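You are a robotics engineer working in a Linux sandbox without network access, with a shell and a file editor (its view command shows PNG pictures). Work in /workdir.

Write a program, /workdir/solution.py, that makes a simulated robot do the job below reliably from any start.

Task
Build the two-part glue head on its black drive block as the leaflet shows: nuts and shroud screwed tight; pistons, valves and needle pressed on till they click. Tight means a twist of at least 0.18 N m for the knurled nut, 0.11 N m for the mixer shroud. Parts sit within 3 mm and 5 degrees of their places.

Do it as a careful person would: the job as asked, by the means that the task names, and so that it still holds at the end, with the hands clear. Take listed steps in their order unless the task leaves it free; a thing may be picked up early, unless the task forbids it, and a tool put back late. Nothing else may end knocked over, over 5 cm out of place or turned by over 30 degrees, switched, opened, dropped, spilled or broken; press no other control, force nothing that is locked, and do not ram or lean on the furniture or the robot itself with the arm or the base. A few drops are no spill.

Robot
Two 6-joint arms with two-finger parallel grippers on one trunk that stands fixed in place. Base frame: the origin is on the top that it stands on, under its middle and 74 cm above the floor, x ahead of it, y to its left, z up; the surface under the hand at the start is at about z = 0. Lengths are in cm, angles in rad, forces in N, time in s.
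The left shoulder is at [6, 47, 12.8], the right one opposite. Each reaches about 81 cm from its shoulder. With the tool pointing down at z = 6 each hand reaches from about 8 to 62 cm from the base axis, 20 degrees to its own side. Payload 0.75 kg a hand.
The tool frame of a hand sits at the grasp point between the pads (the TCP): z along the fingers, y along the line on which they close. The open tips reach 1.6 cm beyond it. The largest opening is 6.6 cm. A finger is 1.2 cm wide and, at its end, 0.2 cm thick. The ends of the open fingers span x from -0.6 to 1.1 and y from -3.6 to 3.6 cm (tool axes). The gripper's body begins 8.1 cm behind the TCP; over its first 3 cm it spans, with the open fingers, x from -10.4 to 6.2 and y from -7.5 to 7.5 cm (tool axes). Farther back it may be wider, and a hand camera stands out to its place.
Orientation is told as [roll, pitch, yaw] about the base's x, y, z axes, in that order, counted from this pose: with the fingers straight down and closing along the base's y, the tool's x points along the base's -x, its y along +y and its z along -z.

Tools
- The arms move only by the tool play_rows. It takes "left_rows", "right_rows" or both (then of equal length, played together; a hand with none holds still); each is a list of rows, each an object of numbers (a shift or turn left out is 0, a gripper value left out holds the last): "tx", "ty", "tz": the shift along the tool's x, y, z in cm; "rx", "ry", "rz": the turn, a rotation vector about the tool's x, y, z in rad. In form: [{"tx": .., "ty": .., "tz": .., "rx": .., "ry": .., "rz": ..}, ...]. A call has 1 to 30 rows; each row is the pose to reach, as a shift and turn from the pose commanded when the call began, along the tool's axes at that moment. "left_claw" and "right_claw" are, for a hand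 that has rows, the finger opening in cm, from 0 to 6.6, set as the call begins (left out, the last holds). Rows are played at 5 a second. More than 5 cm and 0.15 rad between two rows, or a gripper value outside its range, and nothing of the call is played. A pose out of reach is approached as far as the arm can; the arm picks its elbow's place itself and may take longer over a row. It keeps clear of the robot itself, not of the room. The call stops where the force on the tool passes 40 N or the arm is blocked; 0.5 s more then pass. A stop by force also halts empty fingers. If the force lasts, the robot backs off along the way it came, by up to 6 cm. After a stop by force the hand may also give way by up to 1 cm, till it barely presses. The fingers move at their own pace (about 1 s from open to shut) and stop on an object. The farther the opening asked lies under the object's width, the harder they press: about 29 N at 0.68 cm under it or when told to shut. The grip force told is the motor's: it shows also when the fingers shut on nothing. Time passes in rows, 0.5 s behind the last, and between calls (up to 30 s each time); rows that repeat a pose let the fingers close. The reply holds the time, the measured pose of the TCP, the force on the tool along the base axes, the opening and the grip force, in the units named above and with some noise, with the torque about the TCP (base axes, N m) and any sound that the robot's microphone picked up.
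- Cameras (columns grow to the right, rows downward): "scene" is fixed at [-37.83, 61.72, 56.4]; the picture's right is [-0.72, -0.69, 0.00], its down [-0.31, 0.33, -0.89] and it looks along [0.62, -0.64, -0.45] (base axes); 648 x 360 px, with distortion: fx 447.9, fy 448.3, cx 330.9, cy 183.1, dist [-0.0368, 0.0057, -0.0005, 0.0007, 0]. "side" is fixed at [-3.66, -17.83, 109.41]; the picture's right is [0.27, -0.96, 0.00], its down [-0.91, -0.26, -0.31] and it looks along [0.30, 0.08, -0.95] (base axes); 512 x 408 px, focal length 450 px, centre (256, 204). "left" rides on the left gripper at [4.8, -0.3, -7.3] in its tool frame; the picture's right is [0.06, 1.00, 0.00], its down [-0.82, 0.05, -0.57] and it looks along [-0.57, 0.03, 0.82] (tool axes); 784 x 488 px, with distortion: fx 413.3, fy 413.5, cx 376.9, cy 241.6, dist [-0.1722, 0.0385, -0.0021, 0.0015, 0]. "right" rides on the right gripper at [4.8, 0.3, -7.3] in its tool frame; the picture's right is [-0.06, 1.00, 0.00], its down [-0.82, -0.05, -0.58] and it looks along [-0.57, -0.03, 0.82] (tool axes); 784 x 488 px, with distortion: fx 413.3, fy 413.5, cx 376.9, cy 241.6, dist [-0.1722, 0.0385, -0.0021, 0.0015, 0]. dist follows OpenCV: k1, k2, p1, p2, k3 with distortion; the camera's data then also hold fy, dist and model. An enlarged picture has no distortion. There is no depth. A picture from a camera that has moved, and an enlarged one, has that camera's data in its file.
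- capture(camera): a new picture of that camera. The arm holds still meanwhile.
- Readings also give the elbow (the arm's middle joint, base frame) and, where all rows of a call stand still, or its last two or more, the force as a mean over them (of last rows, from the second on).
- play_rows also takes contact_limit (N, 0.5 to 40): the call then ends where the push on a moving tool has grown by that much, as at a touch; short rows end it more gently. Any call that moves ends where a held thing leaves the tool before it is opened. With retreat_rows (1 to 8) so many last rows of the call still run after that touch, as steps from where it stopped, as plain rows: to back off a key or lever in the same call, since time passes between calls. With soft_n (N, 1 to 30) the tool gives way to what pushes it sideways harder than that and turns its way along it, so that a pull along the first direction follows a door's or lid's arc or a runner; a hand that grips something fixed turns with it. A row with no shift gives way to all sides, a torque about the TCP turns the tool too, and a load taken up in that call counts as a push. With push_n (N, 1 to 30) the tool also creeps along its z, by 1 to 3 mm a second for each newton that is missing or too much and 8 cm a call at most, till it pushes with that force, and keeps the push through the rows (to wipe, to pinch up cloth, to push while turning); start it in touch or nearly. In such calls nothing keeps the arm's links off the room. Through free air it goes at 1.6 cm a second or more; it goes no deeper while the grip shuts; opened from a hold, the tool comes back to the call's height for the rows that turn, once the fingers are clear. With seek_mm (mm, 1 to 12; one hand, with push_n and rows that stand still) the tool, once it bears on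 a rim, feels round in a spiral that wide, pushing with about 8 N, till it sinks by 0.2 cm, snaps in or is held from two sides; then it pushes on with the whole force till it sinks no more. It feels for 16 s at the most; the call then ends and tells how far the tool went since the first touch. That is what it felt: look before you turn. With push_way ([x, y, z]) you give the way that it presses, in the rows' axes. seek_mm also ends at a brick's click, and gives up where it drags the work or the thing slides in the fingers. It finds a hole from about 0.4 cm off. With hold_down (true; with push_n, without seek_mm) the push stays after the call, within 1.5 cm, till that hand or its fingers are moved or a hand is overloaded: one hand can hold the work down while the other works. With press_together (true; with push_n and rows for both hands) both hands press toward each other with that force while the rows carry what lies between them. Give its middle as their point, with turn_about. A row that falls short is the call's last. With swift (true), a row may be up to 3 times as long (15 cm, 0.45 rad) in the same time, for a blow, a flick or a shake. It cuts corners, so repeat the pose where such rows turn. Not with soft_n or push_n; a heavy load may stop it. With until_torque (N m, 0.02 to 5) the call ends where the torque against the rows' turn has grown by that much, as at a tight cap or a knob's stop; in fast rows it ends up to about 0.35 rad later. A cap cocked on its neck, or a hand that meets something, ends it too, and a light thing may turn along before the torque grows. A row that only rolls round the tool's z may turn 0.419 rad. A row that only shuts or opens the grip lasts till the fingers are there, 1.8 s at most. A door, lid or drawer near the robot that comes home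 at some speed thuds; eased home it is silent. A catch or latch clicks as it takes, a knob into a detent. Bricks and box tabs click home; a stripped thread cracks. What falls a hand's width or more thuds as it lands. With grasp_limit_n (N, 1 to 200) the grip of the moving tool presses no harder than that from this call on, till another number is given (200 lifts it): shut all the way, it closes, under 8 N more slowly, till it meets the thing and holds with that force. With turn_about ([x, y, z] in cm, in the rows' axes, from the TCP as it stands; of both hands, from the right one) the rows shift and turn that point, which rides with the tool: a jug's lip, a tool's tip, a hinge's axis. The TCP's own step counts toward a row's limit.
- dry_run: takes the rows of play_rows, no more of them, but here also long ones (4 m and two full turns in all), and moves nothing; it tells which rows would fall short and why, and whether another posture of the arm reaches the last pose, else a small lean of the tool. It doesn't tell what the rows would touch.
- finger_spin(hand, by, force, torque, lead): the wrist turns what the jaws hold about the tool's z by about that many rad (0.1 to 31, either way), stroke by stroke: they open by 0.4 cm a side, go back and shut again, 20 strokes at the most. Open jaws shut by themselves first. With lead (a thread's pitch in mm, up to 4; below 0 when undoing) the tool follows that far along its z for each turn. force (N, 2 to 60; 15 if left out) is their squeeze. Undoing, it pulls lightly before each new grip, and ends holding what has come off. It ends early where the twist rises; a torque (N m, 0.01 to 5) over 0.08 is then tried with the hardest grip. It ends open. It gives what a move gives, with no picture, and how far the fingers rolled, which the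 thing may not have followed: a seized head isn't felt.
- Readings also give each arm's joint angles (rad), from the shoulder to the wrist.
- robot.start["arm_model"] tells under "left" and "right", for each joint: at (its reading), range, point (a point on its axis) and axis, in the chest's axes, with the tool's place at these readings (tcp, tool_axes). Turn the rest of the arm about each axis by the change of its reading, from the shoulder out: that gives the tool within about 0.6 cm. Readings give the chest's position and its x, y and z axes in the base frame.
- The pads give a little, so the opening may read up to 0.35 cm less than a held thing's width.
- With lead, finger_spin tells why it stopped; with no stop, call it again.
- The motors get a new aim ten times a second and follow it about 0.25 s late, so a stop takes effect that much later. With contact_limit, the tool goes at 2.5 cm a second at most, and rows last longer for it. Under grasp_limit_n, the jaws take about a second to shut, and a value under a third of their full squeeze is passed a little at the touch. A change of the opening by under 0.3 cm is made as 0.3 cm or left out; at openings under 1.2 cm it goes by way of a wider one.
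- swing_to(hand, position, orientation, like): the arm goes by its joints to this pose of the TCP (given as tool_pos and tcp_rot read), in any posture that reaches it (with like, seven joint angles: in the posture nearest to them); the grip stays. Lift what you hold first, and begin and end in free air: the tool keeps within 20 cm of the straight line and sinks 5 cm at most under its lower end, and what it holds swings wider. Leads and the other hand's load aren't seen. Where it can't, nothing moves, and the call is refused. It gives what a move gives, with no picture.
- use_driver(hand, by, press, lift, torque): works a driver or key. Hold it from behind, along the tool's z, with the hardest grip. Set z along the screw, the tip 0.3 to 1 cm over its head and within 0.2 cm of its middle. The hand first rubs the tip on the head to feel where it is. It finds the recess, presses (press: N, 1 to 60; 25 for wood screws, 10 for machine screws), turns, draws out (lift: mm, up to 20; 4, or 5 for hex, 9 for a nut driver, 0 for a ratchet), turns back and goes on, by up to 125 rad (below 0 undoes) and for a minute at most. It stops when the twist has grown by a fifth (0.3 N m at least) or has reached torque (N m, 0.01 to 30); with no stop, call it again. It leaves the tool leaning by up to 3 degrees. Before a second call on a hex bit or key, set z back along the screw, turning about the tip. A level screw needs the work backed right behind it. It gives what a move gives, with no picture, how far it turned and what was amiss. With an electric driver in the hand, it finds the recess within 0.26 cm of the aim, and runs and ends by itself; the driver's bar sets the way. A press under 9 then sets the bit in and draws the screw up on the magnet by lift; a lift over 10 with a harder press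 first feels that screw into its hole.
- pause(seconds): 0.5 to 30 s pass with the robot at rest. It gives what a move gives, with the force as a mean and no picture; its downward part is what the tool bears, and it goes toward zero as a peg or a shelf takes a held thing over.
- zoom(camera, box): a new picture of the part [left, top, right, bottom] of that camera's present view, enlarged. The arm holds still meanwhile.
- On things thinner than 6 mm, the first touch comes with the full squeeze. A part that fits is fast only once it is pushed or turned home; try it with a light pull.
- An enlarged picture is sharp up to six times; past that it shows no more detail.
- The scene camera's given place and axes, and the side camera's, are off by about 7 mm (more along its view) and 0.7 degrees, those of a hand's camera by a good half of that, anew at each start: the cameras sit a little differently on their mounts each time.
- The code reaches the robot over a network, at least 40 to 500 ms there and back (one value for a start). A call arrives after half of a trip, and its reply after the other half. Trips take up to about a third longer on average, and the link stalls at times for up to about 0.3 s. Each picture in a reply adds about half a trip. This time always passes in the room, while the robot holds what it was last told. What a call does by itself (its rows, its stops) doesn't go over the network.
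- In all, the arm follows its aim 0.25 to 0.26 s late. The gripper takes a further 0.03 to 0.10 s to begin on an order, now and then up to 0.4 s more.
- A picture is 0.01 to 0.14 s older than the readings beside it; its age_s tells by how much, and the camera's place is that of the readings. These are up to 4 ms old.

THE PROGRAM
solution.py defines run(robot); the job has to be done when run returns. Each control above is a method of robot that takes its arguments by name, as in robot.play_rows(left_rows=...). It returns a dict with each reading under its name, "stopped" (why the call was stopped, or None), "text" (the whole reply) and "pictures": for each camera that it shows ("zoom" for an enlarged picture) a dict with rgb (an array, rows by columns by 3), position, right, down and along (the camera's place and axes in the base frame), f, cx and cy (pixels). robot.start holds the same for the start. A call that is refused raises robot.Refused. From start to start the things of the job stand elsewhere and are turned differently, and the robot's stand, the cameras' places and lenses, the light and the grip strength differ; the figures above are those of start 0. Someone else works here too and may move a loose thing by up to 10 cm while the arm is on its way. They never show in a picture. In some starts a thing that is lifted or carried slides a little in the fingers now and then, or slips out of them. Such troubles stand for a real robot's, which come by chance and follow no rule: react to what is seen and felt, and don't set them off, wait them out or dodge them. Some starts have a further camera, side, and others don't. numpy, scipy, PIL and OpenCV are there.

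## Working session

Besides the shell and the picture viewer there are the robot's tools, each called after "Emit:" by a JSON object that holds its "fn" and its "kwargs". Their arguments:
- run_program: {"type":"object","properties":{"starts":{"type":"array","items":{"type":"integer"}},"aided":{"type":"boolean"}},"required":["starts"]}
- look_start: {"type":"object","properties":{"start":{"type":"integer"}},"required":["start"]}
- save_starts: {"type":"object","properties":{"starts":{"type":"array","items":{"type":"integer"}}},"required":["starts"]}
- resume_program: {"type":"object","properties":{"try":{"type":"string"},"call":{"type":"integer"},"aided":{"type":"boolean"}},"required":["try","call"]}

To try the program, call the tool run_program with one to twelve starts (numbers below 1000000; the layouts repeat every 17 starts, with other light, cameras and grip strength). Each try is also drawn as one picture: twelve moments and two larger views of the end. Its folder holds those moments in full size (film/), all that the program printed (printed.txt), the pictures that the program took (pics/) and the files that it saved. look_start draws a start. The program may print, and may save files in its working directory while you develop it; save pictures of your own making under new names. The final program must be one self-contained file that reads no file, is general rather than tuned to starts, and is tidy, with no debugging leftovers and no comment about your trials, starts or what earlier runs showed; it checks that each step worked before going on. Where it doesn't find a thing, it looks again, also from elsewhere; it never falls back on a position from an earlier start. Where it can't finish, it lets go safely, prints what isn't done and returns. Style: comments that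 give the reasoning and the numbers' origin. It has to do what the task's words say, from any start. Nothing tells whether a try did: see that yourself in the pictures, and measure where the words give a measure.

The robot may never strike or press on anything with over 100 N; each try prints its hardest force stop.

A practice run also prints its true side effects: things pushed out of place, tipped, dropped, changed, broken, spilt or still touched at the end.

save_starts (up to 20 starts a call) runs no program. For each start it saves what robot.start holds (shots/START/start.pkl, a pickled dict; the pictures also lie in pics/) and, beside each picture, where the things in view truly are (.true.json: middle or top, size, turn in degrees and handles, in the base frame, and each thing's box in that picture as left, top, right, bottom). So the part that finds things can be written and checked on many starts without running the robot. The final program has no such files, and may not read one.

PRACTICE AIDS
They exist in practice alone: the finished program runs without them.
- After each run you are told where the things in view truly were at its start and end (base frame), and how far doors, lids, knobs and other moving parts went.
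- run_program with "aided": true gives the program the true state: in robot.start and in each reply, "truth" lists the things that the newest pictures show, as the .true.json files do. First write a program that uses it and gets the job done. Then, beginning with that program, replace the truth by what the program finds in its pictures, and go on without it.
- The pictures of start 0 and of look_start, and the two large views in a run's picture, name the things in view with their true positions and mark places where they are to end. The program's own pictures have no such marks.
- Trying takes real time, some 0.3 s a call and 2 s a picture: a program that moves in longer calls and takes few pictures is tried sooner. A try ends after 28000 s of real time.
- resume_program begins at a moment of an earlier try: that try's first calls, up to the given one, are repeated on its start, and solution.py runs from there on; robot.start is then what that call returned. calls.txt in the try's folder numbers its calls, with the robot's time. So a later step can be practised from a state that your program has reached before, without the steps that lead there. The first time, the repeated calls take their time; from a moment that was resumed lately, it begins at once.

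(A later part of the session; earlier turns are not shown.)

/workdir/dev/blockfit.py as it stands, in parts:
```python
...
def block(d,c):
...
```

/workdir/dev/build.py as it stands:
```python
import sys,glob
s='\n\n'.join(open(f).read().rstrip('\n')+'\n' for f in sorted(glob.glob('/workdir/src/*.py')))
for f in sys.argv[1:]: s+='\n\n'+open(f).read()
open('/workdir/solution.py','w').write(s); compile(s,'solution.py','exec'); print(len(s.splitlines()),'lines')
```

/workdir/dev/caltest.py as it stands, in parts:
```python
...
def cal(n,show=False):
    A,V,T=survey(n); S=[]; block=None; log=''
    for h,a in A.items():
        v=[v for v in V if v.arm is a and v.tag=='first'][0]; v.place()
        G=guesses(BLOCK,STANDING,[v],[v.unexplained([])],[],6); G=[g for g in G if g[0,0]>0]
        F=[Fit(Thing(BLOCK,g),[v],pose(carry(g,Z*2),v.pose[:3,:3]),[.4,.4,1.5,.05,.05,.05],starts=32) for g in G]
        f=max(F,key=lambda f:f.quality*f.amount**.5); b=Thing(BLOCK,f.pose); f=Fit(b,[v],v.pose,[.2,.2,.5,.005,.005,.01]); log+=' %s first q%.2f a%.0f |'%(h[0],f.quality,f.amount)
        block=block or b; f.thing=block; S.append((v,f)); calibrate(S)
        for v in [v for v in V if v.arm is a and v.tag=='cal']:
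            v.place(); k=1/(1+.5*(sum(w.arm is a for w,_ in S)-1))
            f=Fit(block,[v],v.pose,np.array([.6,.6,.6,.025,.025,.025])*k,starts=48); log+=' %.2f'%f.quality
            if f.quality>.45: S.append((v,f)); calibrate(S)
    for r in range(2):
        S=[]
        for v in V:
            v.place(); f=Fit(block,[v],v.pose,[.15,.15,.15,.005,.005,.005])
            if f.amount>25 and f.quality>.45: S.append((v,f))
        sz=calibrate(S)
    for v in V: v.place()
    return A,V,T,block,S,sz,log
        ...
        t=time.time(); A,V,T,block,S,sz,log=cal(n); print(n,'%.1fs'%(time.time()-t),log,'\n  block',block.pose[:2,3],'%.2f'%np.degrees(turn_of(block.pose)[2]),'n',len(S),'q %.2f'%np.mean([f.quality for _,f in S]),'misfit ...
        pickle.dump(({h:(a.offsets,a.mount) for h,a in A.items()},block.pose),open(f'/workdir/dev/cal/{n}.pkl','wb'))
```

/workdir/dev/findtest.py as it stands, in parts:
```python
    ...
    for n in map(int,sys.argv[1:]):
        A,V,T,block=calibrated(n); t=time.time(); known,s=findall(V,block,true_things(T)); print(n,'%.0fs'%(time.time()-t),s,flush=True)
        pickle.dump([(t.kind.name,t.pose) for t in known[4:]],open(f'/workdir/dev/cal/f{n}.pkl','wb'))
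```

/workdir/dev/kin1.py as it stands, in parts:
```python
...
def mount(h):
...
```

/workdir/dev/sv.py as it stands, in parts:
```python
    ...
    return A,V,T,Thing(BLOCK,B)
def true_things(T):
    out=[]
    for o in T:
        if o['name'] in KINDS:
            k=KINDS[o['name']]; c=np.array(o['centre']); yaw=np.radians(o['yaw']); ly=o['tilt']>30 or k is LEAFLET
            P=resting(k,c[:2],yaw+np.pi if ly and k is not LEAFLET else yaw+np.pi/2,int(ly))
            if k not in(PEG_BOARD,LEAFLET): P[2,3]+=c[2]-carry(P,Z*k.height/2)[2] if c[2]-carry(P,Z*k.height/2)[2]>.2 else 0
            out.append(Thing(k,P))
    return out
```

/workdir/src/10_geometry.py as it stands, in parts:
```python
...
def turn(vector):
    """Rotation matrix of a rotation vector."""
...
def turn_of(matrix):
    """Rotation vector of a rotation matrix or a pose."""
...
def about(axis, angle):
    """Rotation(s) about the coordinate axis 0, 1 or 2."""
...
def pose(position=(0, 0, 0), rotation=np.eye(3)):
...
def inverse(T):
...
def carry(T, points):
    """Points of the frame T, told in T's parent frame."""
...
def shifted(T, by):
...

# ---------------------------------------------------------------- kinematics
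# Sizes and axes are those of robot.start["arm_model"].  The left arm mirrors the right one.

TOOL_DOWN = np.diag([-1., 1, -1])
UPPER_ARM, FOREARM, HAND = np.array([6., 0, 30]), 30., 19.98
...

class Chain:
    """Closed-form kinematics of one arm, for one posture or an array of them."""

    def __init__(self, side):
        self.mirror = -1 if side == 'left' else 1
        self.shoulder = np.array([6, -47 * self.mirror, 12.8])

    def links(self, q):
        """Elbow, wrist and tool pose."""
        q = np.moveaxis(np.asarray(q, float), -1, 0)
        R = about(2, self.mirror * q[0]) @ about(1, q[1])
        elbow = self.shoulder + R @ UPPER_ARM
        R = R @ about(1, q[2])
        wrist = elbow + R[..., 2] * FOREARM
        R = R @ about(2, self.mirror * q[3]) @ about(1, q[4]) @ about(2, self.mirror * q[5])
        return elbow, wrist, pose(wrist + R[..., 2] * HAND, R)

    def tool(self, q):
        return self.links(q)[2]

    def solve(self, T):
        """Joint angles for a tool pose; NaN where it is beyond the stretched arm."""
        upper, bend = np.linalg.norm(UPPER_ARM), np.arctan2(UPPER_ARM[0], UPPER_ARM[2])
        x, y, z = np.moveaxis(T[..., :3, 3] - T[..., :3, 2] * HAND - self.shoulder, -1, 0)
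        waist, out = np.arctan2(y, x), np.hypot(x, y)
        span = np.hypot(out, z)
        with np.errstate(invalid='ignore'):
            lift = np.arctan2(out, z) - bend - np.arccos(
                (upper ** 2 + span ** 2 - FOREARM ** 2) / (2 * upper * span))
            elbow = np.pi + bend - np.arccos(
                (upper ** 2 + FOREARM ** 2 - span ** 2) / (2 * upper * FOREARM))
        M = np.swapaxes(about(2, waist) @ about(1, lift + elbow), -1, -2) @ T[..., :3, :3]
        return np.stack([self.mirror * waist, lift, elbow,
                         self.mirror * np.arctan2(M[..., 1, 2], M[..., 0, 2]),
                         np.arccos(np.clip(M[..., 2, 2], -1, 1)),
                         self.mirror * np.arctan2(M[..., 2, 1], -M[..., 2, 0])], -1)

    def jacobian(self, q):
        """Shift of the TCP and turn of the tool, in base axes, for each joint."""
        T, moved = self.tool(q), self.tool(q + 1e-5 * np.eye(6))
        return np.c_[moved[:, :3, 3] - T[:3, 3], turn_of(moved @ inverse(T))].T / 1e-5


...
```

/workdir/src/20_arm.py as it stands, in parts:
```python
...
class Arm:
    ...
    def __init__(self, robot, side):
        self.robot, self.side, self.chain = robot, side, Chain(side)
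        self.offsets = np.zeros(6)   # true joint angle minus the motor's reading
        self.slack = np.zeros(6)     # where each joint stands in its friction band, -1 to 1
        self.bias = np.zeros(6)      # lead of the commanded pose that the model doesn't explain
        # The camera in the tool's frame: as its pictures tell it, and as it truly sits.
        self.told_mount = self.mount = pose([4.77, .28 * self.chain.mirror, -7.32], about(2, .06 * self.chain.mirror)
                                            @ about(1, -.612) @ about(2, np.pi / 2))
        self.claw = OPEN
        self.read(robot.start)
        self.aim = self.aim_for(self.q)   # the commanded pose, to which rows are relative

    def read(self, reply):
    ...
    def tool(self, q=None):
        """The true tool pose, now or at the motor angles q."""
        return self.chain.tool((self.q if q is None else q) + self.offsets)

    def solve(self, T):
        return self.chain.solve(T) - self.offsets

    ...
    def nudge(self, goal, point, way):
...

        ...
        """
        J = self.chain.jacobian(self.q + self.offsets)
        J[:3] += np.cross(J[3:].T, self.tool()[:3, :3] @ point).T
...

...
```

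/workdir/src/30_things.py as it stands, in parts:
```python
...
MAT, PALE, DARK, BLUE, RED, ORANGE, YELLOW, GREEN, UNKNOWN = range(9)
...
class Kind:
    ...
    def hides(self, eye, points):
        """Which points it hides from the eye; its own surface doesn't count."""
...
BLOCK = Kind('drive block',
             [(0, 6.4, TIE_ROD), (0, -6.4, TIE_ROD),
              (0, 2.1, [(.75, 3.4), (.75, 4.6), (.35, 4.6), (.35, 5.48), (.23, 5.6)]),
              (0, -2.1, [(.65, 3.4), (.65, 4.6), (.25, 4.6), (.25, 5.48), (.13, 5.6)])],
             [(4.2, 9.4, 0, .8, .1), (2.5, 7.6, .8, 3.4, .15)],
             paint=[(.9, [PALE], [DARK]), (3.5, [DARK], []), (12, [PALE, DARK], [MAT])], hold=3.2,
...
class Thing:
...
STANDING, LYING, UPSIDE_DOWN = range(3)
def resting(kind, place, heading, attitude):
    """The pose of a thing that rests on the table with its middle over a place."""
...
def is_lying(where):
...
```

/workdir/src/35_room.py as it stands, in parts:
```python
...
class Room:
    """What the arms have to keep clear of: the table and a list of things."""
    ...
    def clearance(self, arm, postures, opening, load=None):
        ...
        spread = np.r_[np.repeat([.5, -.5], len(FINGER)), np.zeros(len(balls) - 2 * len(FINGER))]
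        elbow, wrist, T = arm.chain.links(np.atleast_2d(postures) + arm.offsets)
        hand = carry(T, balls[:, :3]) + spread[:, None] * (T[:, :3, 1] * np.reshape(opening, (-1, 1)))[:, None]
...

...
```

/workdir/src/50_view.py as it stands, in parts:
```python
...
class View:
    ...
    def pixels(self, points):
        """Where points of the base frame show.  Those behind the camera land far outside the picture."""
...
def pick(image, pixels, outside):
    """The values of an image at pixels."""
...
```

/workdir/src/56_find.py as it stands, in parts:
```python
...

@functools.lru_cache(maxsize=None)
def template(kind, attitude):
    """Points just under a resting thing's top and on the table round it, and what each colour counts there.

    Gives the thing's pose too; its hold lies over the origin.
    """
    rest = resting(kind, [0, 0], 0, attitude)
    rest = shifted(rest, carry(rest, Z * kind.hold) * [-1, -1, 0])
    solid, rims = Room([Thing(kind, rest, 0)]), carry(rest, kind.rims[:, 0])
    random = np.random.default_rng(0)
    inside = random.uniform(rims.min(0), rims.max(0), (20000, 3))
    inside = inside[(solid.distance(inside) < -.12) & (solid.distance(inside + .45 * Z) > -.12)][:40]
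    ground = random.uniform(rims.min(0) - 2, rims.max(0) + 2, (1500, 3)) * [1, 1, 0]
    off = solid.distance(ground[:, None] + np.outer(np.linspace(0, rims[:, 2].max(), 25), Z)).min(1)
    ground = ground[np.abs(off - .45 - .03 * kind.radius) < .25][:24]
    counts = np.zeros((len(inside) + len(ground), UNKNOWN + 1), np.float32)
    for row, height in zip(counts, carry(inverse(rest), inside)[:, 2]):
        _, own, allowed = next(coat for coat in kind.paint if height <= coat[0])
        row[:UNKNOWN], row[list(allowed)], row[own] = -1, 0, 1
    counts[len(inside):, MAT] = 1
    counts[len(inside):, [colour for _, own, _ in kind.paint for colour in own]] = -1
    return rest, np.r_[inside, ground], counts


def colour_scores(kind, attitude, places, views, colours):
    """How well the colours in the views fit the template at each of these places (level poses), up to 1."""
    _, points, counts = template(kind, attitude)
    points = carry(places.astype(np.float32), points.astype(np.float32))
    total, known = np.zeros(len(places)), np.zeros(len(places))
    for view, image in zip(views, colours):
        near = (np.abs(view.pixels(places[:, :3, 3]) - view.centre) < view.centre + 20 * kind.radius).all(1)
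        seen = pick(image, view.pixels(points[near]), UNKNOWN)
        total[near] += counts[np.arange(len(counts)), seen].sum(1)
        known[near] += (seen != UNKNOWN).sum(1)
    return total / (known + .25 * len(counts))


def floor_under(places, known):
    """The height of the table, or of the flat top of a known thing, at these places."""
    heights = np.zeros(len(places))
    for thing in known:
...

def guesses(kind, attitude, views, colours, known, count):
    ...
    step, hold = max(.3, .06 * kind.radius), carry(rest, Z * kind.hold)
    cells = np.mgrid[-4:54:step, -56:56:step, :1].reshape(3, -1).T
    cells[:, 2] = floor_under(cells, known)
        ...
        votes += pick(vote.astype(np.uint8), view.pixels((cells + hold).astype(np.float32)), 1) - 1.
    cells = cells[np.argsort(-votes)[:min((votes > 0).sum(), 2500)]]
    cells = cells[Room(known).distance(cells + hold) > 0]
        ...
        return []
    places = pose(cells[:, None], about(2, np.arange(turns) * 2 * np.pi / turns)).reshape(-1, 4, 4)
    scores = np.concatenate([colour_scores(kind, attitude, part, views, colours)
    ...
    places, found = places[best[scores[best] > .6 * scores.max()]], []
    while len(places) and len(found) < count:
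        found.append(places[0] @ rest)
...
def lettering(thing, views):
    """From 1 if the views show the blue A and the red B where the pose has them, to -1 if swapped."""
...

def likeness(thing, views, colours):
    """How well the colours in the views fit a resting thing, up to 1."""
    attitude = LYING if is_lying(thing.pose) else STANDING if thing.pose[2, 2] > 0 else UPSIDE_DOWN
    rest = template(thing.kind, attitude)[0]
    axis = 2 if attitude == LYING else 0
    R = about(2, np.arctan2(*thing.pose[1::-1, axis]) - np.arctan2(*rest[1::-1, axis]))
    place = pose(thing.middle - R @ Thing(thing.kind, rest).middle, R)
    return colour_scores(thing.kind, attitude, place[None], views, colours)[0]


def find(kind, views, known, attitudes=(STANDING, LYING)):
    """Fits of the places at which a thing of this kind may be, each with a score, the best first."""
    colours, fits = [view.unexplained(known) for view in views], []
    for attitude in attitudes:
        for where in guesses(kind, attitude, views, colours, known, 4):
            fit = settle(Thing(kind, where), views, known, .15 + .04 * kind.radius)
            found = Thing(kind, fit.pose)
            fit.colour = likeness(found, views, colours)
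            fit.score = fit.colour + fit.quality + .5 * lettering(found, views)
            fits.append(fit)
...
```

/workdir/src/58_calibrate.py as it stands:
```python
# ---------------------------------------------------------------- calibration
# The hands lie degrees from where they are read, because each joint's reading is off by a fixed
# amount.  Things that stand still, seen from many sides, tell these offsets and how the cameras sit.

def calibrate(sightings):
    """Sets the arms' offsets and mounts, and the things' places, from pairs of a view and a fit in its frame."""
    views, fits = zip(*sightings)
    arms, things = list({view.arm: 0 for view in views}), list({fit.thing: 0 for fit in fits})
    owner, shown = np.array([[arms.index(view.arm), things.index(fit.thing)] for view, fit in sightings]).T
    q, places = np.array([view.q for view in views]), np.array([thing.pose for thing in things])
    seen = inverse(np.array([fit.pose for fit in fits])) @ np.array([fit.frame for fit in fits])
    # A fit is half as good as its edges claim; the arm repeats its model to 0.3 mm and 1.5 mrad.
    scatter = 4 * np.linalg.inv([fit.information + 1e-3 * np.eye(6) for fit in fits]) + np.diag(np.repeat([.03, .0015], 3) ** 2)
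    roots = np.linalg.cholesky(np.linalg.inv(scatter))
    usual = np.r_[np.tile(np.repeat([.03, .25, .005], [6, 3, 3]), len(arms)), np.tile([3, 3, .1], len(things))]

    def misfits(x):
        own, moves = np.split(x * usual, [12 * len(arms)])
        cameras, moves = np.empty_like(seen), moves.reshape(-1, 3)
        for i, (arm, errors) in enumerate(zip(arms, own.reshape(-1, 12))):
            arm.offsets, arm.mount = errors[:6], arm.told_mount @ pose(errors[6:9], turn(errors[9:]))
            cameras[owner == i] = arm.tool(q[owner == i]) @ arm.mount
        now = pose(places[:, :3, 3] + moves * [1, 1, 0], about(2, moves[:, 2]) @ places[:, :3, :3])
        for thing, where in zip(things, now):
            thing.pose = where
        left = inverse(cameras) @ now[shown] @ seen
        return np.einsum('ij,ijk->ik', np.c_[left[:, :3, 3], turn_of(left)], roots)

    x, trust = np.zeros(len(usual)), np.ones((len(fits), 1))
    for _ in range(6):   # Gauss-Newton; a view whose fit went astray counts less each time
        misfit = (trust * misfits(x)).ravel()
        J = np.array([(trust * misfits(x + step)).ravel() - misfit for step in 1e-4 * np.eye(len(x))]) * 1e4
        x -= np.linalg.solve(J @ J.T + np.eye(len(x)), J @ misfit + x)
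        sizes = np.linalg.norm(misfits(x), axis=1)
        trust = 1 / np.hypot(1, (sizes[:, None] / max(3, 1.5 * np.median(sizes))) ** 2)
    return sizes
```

```bash
cd /workdir
python3 - <<'E'
s=open('src/10_geometry.py').read()
i=s.index('class Chain:'); j=s.index('    def jacobian(')
s=s[:i]+'''class Chain:
    """Closed-form kinematics of one arm, for one posture or an array of them.

    errors: how the arm differs from its model: in its six joint readings, in the lengths of upper arm
    and forearm, and by a shift and a turn of the shoulder.
    """

    def __init__(self, side, errors=np.zeros(14)):
        self.mirror = -1 if side == 'left' else 1
        self.offsets, self.upper, self.fore = errors[:6], UPPER_ARM + Z * errors[6], FOREARM + errors[7]
        self.shoulder = pose([6, -47 * self.mirror, 12.8] + errors[8:11], turn(errors[11:]))

    def links(self, q):
        """Elbow, wrist and tool pose."""
        q = np.moveaxis(q + self.offsets, -1, 0)
        R = self.shoulder[:3, :3] @ about(2, self.mirror * q[0]) @ about(1, q[1])
        elbow = self.shoulder[:3, 3] + R @ self.upper
        R = R @ about(1, q[2])
        wrist = elbow + R[..., 2] * self.fore
        R = R @ about(2, self.mirror * q[3]) @ about(1, q[4]) @ about(2, self.mirror * q[5])
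        return elbow, wrist, pose(wrist + R[..., 2] * HAND, R)

    def tool(self, q):
        return self.links(q)[2]

    def solve(self, T):
        """Joint angles for a tool pose; NaN where it is beyond the stretched arm."""
        T = inverse(self.shoulder) @ T
        upper, fore, bend = np.linalg.norm(self.upper), self.fore, np.arctan2(self.upper[0], self.upper[2])
        x, y, z = np.moveaxis(T[..., :3, 3] - T[..., :3, 2] * HAND, -1, 0)
        waist, out = np.arctan2(y, x), np.hypot(x, y)
        span = np.hypot(out, z)
        with np.errstate(invalid='ignore'):
            lift = np.arctan2(out, z) - bend - np.arccos((upper ** 2 + span ** 2 - fore ** 2) / (2 * upper * span))
            elbow = np.pi + bend - np.arccos((upper ** 2 + fore ** 2 - span ** 2) / (2 * upper * fore))
        M = np.swapaxes(about(2, waist) @ about(1, lift + elbow), -1, -2) @ T[..., :3, :3]
        return np.stack([self.mirror * waist, lift, elbow,
                         self.mirror * np.arctan2(M[..., 1, 2], M[..., 0, 2]),
                         np.arccos(np.clip(M[..., 2, 2], -1, 1)),
                         self.mirror * np.arctan2(M[..., 2, 1], -M[..., 2, 0])], -1) - self.offsets

'''+s[j:]
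open('src/10_geometry.py','w').write(s)
s=open('src/20_arm.py').read()
s=s.replace("""        self.robot, self.side, self.chain = robot, side, Chain(side)
        self.offsets = np.zeros(6)   # true joint angle minus the motor's reading
""","""        self.robot, self.side = robot, side
        self.chain = self.true = Chain(side)   # as the robot takes the arm to be, and as it is
""")
s=s.replace("return self.chain.tool((self.q if q is None else q) + self.offsets)","return self.true.tool(self.q if q is None else q)")
s=s.replace("return self.chain.solve(T) - self.offsets","return self.true.solve(T)")
s=s.replace("J = self.chain.jacobian(self.q + self.offsets)","J = self.true.jacobian(self.q)")
open('src/20_arm.py','w').write(s)
s=open('src/35_room.py').read()
s=s.replace("arm.chain.links(np.atleast_2d(postures) + arm.offsets)","arm.true.links(np.atleast_2d(postures))")
open('src/35_room.py','w').write(s)
open('src/58_calibrate.py','w').write('''# ---------------------------------------------------------------- calibration
# The hands lie degrees from where they are read, mostly because each joint's reading is off by a fixed
# amount.  Things that stand still, seen from many sides, tell these errors and how the cameras sit.

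# The usual size of each of a chain's errors, then of the shift and the turn of the camera on its mount.
USUAL_ERRORS = np.repeat([.03, .15, .2, .004, .25, .005], [6, 2, 3, 3, 3, 3])


def calibrate(sightings):
    """Sets the arms' errors and the things' places, from pairs of a view and a fit in its camera's frame."""
    views, fits = zip(*sightings)
    arms, things = list({view.arm: 0 for view in views}), list({fit.thing: 0 for fit in fits})
    owner, shown = np.array([[arms.index(view.arm), things.index(fit.thing)] for view, fit in sightings]).T
    q, places = np.array([view.q for view in views]), np.array([thing.pose for thing in things])
    seen = inverse(np.array([fit.pose for fit in fits])) @ np.array([fit.frame for fit in fits])
    # A fit is half as good as its edges claim; the arm repeats its model to 0.3 mm and 1.5 mrad.
    scatter = 4 * np.linalg.inv([fit.information + 1e-3 * np.eye(6) for fit in fits])
    roots = np.linalg.cholesky(np.linalg.inv(scatter + np.diag(np.repeat([.03, .0015], 3) ** 2)))
    usual = np.r_[np.tile(USUAL_ERRORS, len(arms)), np.tile([3, 3, .1], len(things))]

    def misfits(x):
        own, moves = np.split(x * usual, [len(USUAL_ERRORS) * len(arms)])
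        cameras, moves = np.empty_like(seen), moves.reshape(-1, 3)
        for i, (arm, errors) in enumerate(zip(arms, np.split(own, len(arms)))):
            arm.true, arm.mount = Chain(arm.side, errors[:14]), arm.told_mount @ pose(errors[14:17], turn(errors[17:]))
            cameras[owner == i] = arm.tool(q[owner == i]) @ arm.mount
        now = pose(places[:, :3, 3] + moves * [1, 1, 0], about(2, moves[:, 2]) @ places[:, :3, :3])
        for thing, where in zip(things, now):
            thing.pose = where
        left = inverse(cameras) @ now[shown] @ seen
        return np.einsum('ij,ijk->ik', np.c_[left[:, :3, 3], turn_of(left)], roots)

    x, trust = np.zeros(len(usual)), np.ones((len(fits), 1))
    for _ in range(5):   # Gauss-Newton; a view whose fit went astray counts less each time
        misfit = (trust * misfits(x)).ravel()
        J = np.array([(trust * misfits(x + step)).ravel() - misfit for step in 1e-4 * np.eye(len(x))]) * 1e4
        x -= np.linalg.solve(J @ J.T + np.eye(len(x)), J @ misfit + x)
        sizes = np.linalg.norm(misfits(x), axis=1)
        trust = 1 / np.hypot(1, (sizes[:, None] / max(2.5, 1.5 * np.median(sizes))) ** 2)
    return sizes
''')
for f in('dev/sv.py','dev/caltest.py'):
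    s=open(f).read().replace('a.offsets,a.mount','a.true,a.mount')
    s=s.replace("def true_things(T):\n    out=[]","def align(block):\n    b=block.pose[:2,3]; N=np.array([min((14.5,19.5,24.5),key=lambda x:abs(x-b[0])),min((-8,-3,2,7),key=lambda y:abs(y-b[1])),0]); return block.pose@pose(-N)\ndef true_things(T,block=None):\n    out=[]").replace("out.append(Thing(k,P))","out.append(Thing(k,P if block is None else align(block)@P))")
    open(f,'w').write(s)
E
sed -i 's/true_things(T))/true_things(T,block))/' dev/findtest.py
python3 dev/build.py; cd dev; export OMP_NUM_THREADS=1; python3 caltest.py 0 1 2 3 4 5 > /tmp/a & python3 caltest.py 6 7 8 9 10 11 >/tmp/b; wait; cat /tmp/a /tmp/b | grep block; python3 -m cProfile -s tottime findtest.py 0 | head -20
```

```text
1134 lines
  block [25.44 -2.47] -0.58 n 21 q 0.59 misfit [ 2.29 11.03 11.8 ]
  block [23.17  6.22] -1.74 n 19 q 0.66 misfit [ 2.97 11.51 13.41]
  block [18.73  2.22] -0.44 n 22 q 0.65 misfit [1.33 4.01 7.17]
  block [26.08 -2.97] 0.70 n 22 q 0.59 misfit [ 3.45 10.92 14.62]
  block [24.3 -2.9] -0.18 n 23 q 0.57 misfit [ 1.56  8.22 10.87]
  block [24.05  6.72] -1.24 n 20 q 0.65 misfit [2.06 4.95 5.25]
  block [15.19 -7.48] 2.97 n 15 q 0.56 misfit [ 5.18 15.   20.78]
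  block [19.98  2.36] -0.45 n 23 q 0.59 misfit [2.3  3.7  3.99]
  block [22.51 -3.31] 1.68 n 12 q 0.56 misfit [ 3.91  7.18 13.3 ]
  block [19.53  2.44] -0.02 n 20 q 0.61 misfit [ 2.3   8.3  11.25]
  block [24.05  7.08] 0.43 n 19 q 0.58 misfit [2.35 6.12 6.23]
  block [20.67 -2.79] 0.29 n 16 q 0.60 misfit [ 3.38  6.69 11.5 ]
0 38s  leaf !!6.2/2 c0.6 q0.5 m0.3; peg  !!2.5/3 c0.7 q0.3 m9.0; mani 0.2/3 c0.7 q0.5 m0.4; resi !!0.6/84 c0.6 q0.3 m0.0; hard !!18.1/94 c0.7 q0.1 m0.1; knur !!0.4/55 c0.7 q0.4 m0.0; knur !!27.7/70 c0.7 q0.3 m0.0; chec 1.3/8 c0.4 q0.4 m0.2; chec 1.3/8 c0.7 q0.4 m0.6; shro !!63.1/94 c0.7 q0.2 m0.1; larg !!60.9/3 c0.8 q0.3 m0.1; smal !!22.6/93 c0.8 q0.2 m0.0; tube !!3.0/98 c0.8 q0.3 m0.0; dosi !!2.5/143 c0.6 q0.2 m0.3;
         8885124 function calls (8867891 primitive calls) in 39.457 seconds

   Ordered by: internal time

   ncalls  tottime  percall  cumtime  percall filename:lineno(function)
    32785   12.113    0.000   18.660    0.001 solution.py:824(pixels)
   137468    5.883    0.000    6.069    0.000 solution.py:59(carry)
      606    3.457    0.006   26.671    0.044 solution.py:996(colour_scores)
    13104    2.906    0.000    5.224    0.000 solution.py:874(pick)
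   148742    1.785    0.000    1.785    0.000 {method 'reduce' of 'numpy.ufunc' objects}
      462    1.412    0.003    2.809    0.006 solution.py:855(unexplained)
    32277    1.150    0.000    1.251    0.000 _methods.py:98(_clip)
    32943    0.633    0.000    0.658    0.000 shape_base.py:380(stack)
    13104    0.611    0.000    0.611    0.000 {copyMakeBorder}
   251600    0.443    0.000    0.686    0.000 numeric.py:1420(normalize_axis_tuple)
     3990    0.382    0.000    0.839    0.000 solution.py:429(edges)
     4240    0.377    0.000    0.522    0.000 solution.py:444(hides)
       95    0.376    0.004    6.979    0.073 solution.py:918(__init__)
      238    0.366    0.002    0.366    0.002 {method 'decode' of 'ImagingDecoder' objects}
```

```bash
cd /workdir; python3 - <<'E'
s=open('src/56_find.py').read()
i=s.index('@functools'); j=s.index('def floor_under')
s=s[:i]+'''@functools.lru_cache(maxsize=None)
def template(kind, attitude):
    """Points by turns just under a resting thing's top and on the table round it, and what each colour counts there.

    Gives the thing's pose too; its hold lies over the origin.
    """
    rest = resting(kind, [0, 0], 0, attitude)
    rest = shifted(rest, carry(rest, Z * kind.hold) * [-1, -1, 0])
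    solid, rims = Room([Thing(kind, rest, 0)]), carry(rest, kind.rims[:, 0])
    random = np.random.default_rng(0)
    inside = random.uniform(rims.min(0), rims.max(0), (20000, 3))
    inside = inside[(solid.distance(inside) < -.12) & (solid.distance(inside + .45 * Z) > -.12)]
    ground = random.uniform(rims.min(0) - 2, rims.max(0) + 2, (3000, 3)) * [1, 1, 0]
    off = solid.distance(ground[:, None] + np.outer(np.linspace(0, rims[:, 2].max(), 25), Z)).min(1)
    ground = ground[np.abs(off - .4 - .03 * kind.radius) < .15]
    points = np.stack([some[scattered(some, 32, some.mean(0)[None])] for some in (inside, ground)], 1).reshape(-1, 3)
    counts = np.zeros((len(points), UNKNOWN + 1), np.float32)
    for row, height in zip(counts[::2], carry(inverse(rest), points[::2])[:, 2]):
        _, own, allowed = next(coat for coat in kind.paint if height <= coat[0])
        row[:UNKNOWN], row[list(allowed)], row[own] = -1, .3, 1
    counts[1::2, MAT] = 1
    counts[1::2, [colour for _, own, _ in kind.paint for colour in own]] = -1
    return rest, points.astype(np.float32), counts


def colour_scores(kind, attitude, places, views, colours, count):
    """How well the colours in the views fit the template's first points at each of these level poses."""
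    _, points, counts = template(kind, attitude)
    points = carry(places, points[:count])
    total, known = np.zeros((2, len(places)))
    for view, image in zip(views, colours):
        near = (np.abs(view.pixels(points[:, 0]) - view.centre) < view.centre + 15 * kind.radius).all(1)
        seen = pick(image, view.pixels(points[near]), UNKNOWN)
        total[near] += counts[np.arange(count), seen].sum(1)
        known[near] += (seen != UNKNOWN).sum(1)
    return total / (known + count)


'''+s[j:]
s=s.replace("np.mgrid[-4:54:step, -56:56:step, :1]","np.mgrid[-3:52:step, -52:52:step, :1]").replace(", 2500)]]",", 1500)]]")
i=s.index("    places = pose(cells[:, None]"); j=s.index("    while len(places)")
s=s[:i]+'''    places = pose(cells[:, None], about(2, np.arange(turns) * 2 * np.pi / turns)).reshape(-1, 4, 4).astype(np.float32)
    for tried, kept in (8, 6000), (24, 1000), (64, 1000):   # more and more points on fewer and fewer places
        scores = np.concatenate([colour_scores(kind, attitude, part, views, colours, tried)
                                 for part in np.array_split(places, 1 + len(places) * tried // 100000)])
        best = np.argsort(-scores)[:kept]
        places = places[best]
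    places, found = places[scores[best] > .6 * scores.max()].astype(float), []
'''+s[j:]
i=s.index("def likeness"); j=s.index("def find(")
s=s[:i]+'''def likeness(thing, views, colours):
    """How well the colours on a resting thing and round it fit the views: the worse of the two, up to 1."""
    attitude = LYING if is_lying(thing.pose) else STANDING if thing.pose[2, 2] > 0 else UPSIDE_DOWN
    rest, points, counts = template(thing.kind, attitude)
    axis = 2 if attitude == LYING else 0
    R = about(2, np.arctan2(*thing.pose[1::-1, axis]) - np.arctan2(*rest[1::-1, axis]))
    points = thing.middle + (points - Thing(thing.kind, rest).middle) @ R.T
    to_thing, total, known = inverse(thing.pose), np.zeros(2), np.zeros(2)
    for view, image in zip(views, colours):
        seen = pick(image, view.pixels(points), UNKNOWN)
        seen[1::2][thing.kind.hides(carry(to_thing, view.pose[:3, 3]), carry(to_thing, points[1::2]))] = UNKNOWN
        total += counts[np.arange(len(points)), seen].reshape(-1, 2).sum(0)
        known += (seen != UNKNOWN).reshape(-1, 2).sum(0)
    return (total / (known + [6, 2])).min()


'''+s[j:]
s=s.replace("fit.score = fit.colour + fit.quality + .5 * lettering(found, views)","fit.score = .5 * fit.colour + fit.quality + .5 * lettering(found, views)")
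open('src/56_find.py','w').write(s)
s=open('src/10_geometry.py').read()
s=s.replace('''

# ---------------------------------------------------------------- kinematics''','''

def scattered(points, count, taken):
    """Indices of points that each lie as far as can be from those taken before."""
    distance, chosen = np.linalg.norm(points[:, None] - taken, axis=2).min(1), []
    for _ in range(count):
        chosen.append(distance.argmax())
        distance = np.minimum(distance, np.linalg.norm(points - points[chosen[-1]], axis=1))
    return chosen


# ---------------------------------------------------------------- kinematics''',1)
open('src/10_geometry.py','w').write(s)
s=open('dev/caltest.py').read()
s=s.replace("block=block or b;","block=block or Thing(BLOCK,pose(b.pose[:3,3]*[1,1,0],about(2,turn_of(b.pose)[2])));")
open('dev/caltest.py','w').write(s)
E
python3 dev/build.py; cd dev; export OMP_NUM_THREADS=1; (python3 caltest.py 0 1 2 3 4 5 | grep block;python3 findtest.py 0 1 2 3 4 5) > /tmp/a & (python3 caltest.py 6 7 8 9 10 11|grep block;python3 findtest.py 6 7 8 9 10 11) >/tmp/b; wait; cat /tmp/a /tmp/b
```

```text
1152 lines
  block [25.13 -3.17] -0.76 n 22 q 0.61 misfit [1.59 2.99 3.83]
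  block [25.07  6.94] -0.30 n 20 q 0.66 misfit [1.15 2.44 2.63]
  block [19.05  2.13] -0.41 n 22 q 0.64 misfit [0.78 1.52 1.6 ]
  block [24.75 -2.96] 0.77 n 23 q 0.60 misfit [0.98 2.44 2.63]
  block [23.83 -3.13] -0.05 n 23 q 0.57 misfit [1.27 2.41 2.7 ]
  block [24.44  6.54] -1.22 n 20 q 0.65 misfit [1.35 3.21 3.95]
0 13s  leaf 0.2/0 c0.9 q0.8 m1.0; peg  0.1/0 c0.9 q0.6 m9.0; mani 0.1/0 c0.8 q0.6 m0.6; resi 0.2/0 c0.9 q0.6 m0.5; hard 0.1/0 c0.9 q0.7 m0.8; knur 0.2/0 c0.9 q0.6 m0.2; knur 0.2/0 c0.8 q0.6 m0.2; chec 0.1/1 c0.7 q0.6 m0.9; chec 0.2/3 c0.7 q0.6 m1.0; shro !!0.1/101 c0.9 q0.5 m0.3; larg 0.1/0 c0.9 q0.6 m0.3; smal 0.1/0 c0.8 q0.6 m0.2; tube 0.1/0 c0.6 q0.5 m0.1; dosi !!1.1/160 c0.8 q0.3 m0.1;
1 12s  leaf 0.2/0 c0.8 q0.9 m0.3; peg  0.1/0 c1.0 q0.7 m9.0; mani 0.1/0 c0.7 q0.7 m0.7; resi 0.1/0 c0.8 q0.6 m0.6; hard 0.1/0 c0.9 q0.7 m0.8; knur 0.1/0 c0.9 q0.8 m0.3; knur 0.2/0 c0.9 q0.8 m0.3; chec 0.2/5 c0.8 q0.6 m0.8; chec 0.2/5 c0.7 q0.6 m0.4; shro !!0.1/95 c0.9 q0.5 m0.3; larg 0.1/0 c0.9 q0.7 m0.5; smal 0.2/0 c0.8 q0.7 m0.2; tube 0.1/0 c0.9 q0.7 m0.3; dosi 0.1/3 c0.9 q0.6 m0.3;
2 14s  leaf !!5.7/70 c0.4 q0.2 m0.1; peg  0.1/0 c0.9 q0.7 m9.0; mani 0.1/0 c0.9 q0.7 m0.7; resi 0.1/0 c0.9 q0.7 m0.5; hard 0.1/0 c0.8 q0.7 m0.7; knur 0.1/0 c0.8 q0.8 m0.2; knur 0.2/0 c0.8 q0.8 m0.2; chec 0.2/4 c0.8 q0.6 m0.9; chec 0.1/4 c0.7 q0.6 m0.6; shro !!0.0/82 c0.9 q0.5 m0.2; larg !!0.4/94 c0.8 q0.4 m0.0; smal 0.2/0 c0.9 q0.7 m0.3; tube 0.1/0 c0.8 q0.7 m0.5; dosi 0.0/2 c0.9 q0.7 m0.3;
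3 12s  leaf 0.2/0 c0.9 q0.9 m1.0; peg  0.1/0 c1.0 q0.7 m9.0; mani 0.2/0 c0.9 q0.6 m0.7; resi 0.1/0 c0.9 q0.6 m0.6; hard 0.0/0 c0.9 q0.7 m0.6; knur 0.1/0 c0.9 q0.7 m9.0; knur 0.1/0 c0.8 q0.7 m0.2; chec 0.1/5 c0.8 q0.6 m0.9; chec 0.1/8 c0.7 q0.6 m0.8; shro !!0.1/130 c0.9 q0.5 m0.3; larg 0.1/0 c0.8 q0.7 m0.4; smal 0.1/0 c0.8 q0.6 m0.2; tube 0.1/0 c0.6 q0.6 m0.1; dosi 0.1/3 c0.8 q0.7 m0.2;
4 12s  leaf 0.3/0 c0.9 q0.9 m0.3; peg  0.1/0 c0.9 q0.7 m9.0; mani 0.1/0 c0.8 q0.6 m0.8; resi 0.1/0 c0.8 q0.6 m0.5; hard 0.0/0 c0.9 q0.6 m0.6; knur 0.1/0 c0.6 q0.8 m9.0; knur 0.1/0 c0.8 q0.7 m0.3; chec 0.1/3 c0.7 q0.6 m0.7; chec 0.1/7 c0.7 q0.5 m0.5; shro !!0.2/110 c0.8 q0.4 m0.2; larg 0.1/0 c0.8 q0.6 m0.4; smal 0.1/0 c0.8 q0.7 m0.2; tube 0.0/0 c0.9 q0.7 m0.4; dosi 0.3/2 c0.8 q0.6 m0.3;
5 13s  leaf !!12.1/70 c0.3 q0.2 m0.0; peg  0.2/0 c0.9 q0.6 m9.0; mani 0.1/0 c0.9 q0.7 m0.7; resi 0.1/0 c0.9 q0.6 m0.6; hard 0.2/0 c0.9 q0.6 m0.7; knur 0.1/0 c0.9 q0.7 m0.3; knur 0.0/0 c0.9 q0.6 m0.2; chec 0.2/2 c0.7 q0.6 m0.7; chec 0.1/1 c0.7 q0.6 m0.5; shro !!0.2/100 c0.9 q0.5 m0.3; larg 0.1/0 c0.9 q0.6 m0.4; smal 0.1/0 c0.8 q0.6 m0.2; tube 0.1/0 c0.9 q0.6 m0.3; dosi 0.1/3 c0.9 q0.6 m0.3;
  block [20.19 -8.35] -0.59 n 13 q 0.65 misfit [1.28 2.1  2.9 ]
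  block [20.27  1.98] -0.30 n 23 q 0.60 misfit [1.29 2.26 2.36]
  block [24.24 -2.86] -0.06 n 22 q 0.59 misfit [1.24 1.96 3.4 ]
  block [19.54  1.89] 0.11 n 20 q 0.61 misfit [1.05 1.63 1.77]
  block [26.44  6.62] -0.75 n 9 q 0.56 misfit [0.93 1.85 3.72]
  block [19.18 -3.12] 0.17 n 22 q 0.60 misfit [0.94 1.63 2.83]
6 14s  leaf !!18.3/69 c0.4 q0.1 m0.0; peg  0.2/0 c0.8 q0.6 m9.0; mani !!32.2/86 c0.6 q0.4 m0.0; resi 0.6/0 c0.4 q0.2 m0.1; hard 0.1/0 c0.4 q0.5 m0.4; knur 0.1/0 c0.8 q0.7 m0.2; knur !!22.0/65 c0.3 q0.3 m0.1; chec 0.3/4 c0.6 q0.6 m0.6; chec 0.3/7 c0.6 q0.4 m0.5; shro !!0.2/93 c0.6 q0.4 m0.2; larg !!48.3/90 c0.2 q0.3 m0.1; smal !!39.6/90 c0.3 q0.2 m0.0; tube !!26.5/90 c0.4 q0.4 m0.0; dosi !!49.1/142 c0.1 q0.4 m0.3;
7 12s  leaf 0.3/0 c0.9 q0.9 m1.0; peg  0.1/0 c0.9 q0.7 m9.0; mani 0.2/0 c0.7 q0.6 m0.6; resi 0.2/0 c0.8 q0.5 m0.3; hard 0.2/0 c0.8 q0.7 m0.6; knur 0.1/0 c0.9 q0.6 m0.3; knur 0.1/0 c0.8 q0.6 m0.2; chec 0.2/6 c0.8 q0.6 m0.8; chec 0.1/3 c0.8 q0.6 m0.9; shro !!0.1/159 c0.9 q0.5 m0.4; larg 0.2/0 c0.9 q0.6 m0.4; smal 0.0/0 c0.8 q0.6 m0.1; tube 0.1/0 c0.9 q0.6 m0.3; dosi 0.1/1 c0.8 q0.7 m0.4;
8 12s  leaf 0.2/0 c0.9 q0.9 m1.1; peg  0.1/0 c0.9 q0.7 m9.0; mani 0.2/0 c0.9 q0.7 m0.6; resi 0.1/0 c0.9 q0.6 m0.5; hard 0.1/0 c0.8 q0.6 m0.6; knur 0.0/0 c0.9 q0.7 m0.3; knur 0.1/0 c0.8 q0.7 m0.2; chec 0.3/6 c0.8 q0.6 m0.9; chec 0.2/6 c0.7 q0.6 m0.9; shro !!0.1/170 c0.8 q0.4 m0.2; larg 0.1/0 c0.8 q0.6 m0.3; smal 0.0/0 c0.8 q0.6 m0.2; tube 0.1/0 c0.9 q0.6 m0.3; dosi 0.1/5 c0.8 q0.6 m0.2;
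9 12s  leaf 0.2/0 c0.9 q0.9 m1.1; peg  0.1/0 c1.0 q0.7 m9.0; mani 0.2/0 c0.8 q0.7 m0.7; resi 0.1/0 c0.9 q0.6 m0.5; hard 0.1/0 c0.9 q0.7 m0.8; knur 0.1/0 c0.9 q0.8 m0.4; knur 0.0/0 c0.8 q0.7 m0.2; chec 0.2/4 c0.7 q0.7 m0.8; chec 0.2/5 c0.7 q0.5 m0.6; shro !!0.2/68 c0.9 q0.5 m0.2; larg 0.0/0 c0.9 q0.7 m0.4; smal 0.1/0 c0.9 q0.7 m0.3; tube 0.1/0 c0.9 q0.6 m0.3; dosi 0.1/1 c0.9 q0.7 m0.4;
10 11s  leaf !!16.6/70 c0.4 q0.1 m0.0; peg  0.1/0 c0.6 q0.6 m9.0; mani !!7.8/18 c0.3 q0.3 m0.1; resi !!10.7/0 c-0.2 q0.2 m0.0; hard !!1.5/91 c0.2 q0.3 m0.2; knur 0.2/0 c0.8 q0.4 m0.1; knur !!33.3/62 c0.6 q0.2 m0.1; chec 0.2/3 c0.7 q0.5 m0.4; chec !!0.7/88 c0.5 q0.5 m0.4; shro !!0.2/110 c0.8 q0.4 m0.3; larg !!41.8/90 c0.8 q0.2 m0.2; smal !!15.9/0 c0.6 q0.3 m0.1; tube !!22.9/95 c0.6 q0.5 m0.3; dosi 0.2/3 c0.8 q0.5 m0.2;
11 13s  leaf !!8.8/68 c0.5 q0.1 m0.1; peg  0.1/0 c0.9 q0.6 m9.0; mani 0.2/0 c0.9 q0.7 m0.5; resi 0.1/0 c0.8 q0.6 m0.4; hard 0.1/0 c0.9 q0.7 m0.7; knur 0.1/0 c0.8 q0.7 m0.3; knur 0.0/0 c0.9 q0.6 m0.1; chec 0.2/5 c0.7 q0.6 m1.0; chec 0.2/1 c0.6 q0.6 m0.3; shro !!0.1/87 c0.9 q0.5 m0.3; larg 0.0/0 c0.9 q0.7 m0.4; smal 0.1/0 c0.9 q0.6 m0.2; tube 0.2/0 c0.8 q0.5 m0.3; dosi 0.1/1 c0.9 q0.6 m0.3;
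```

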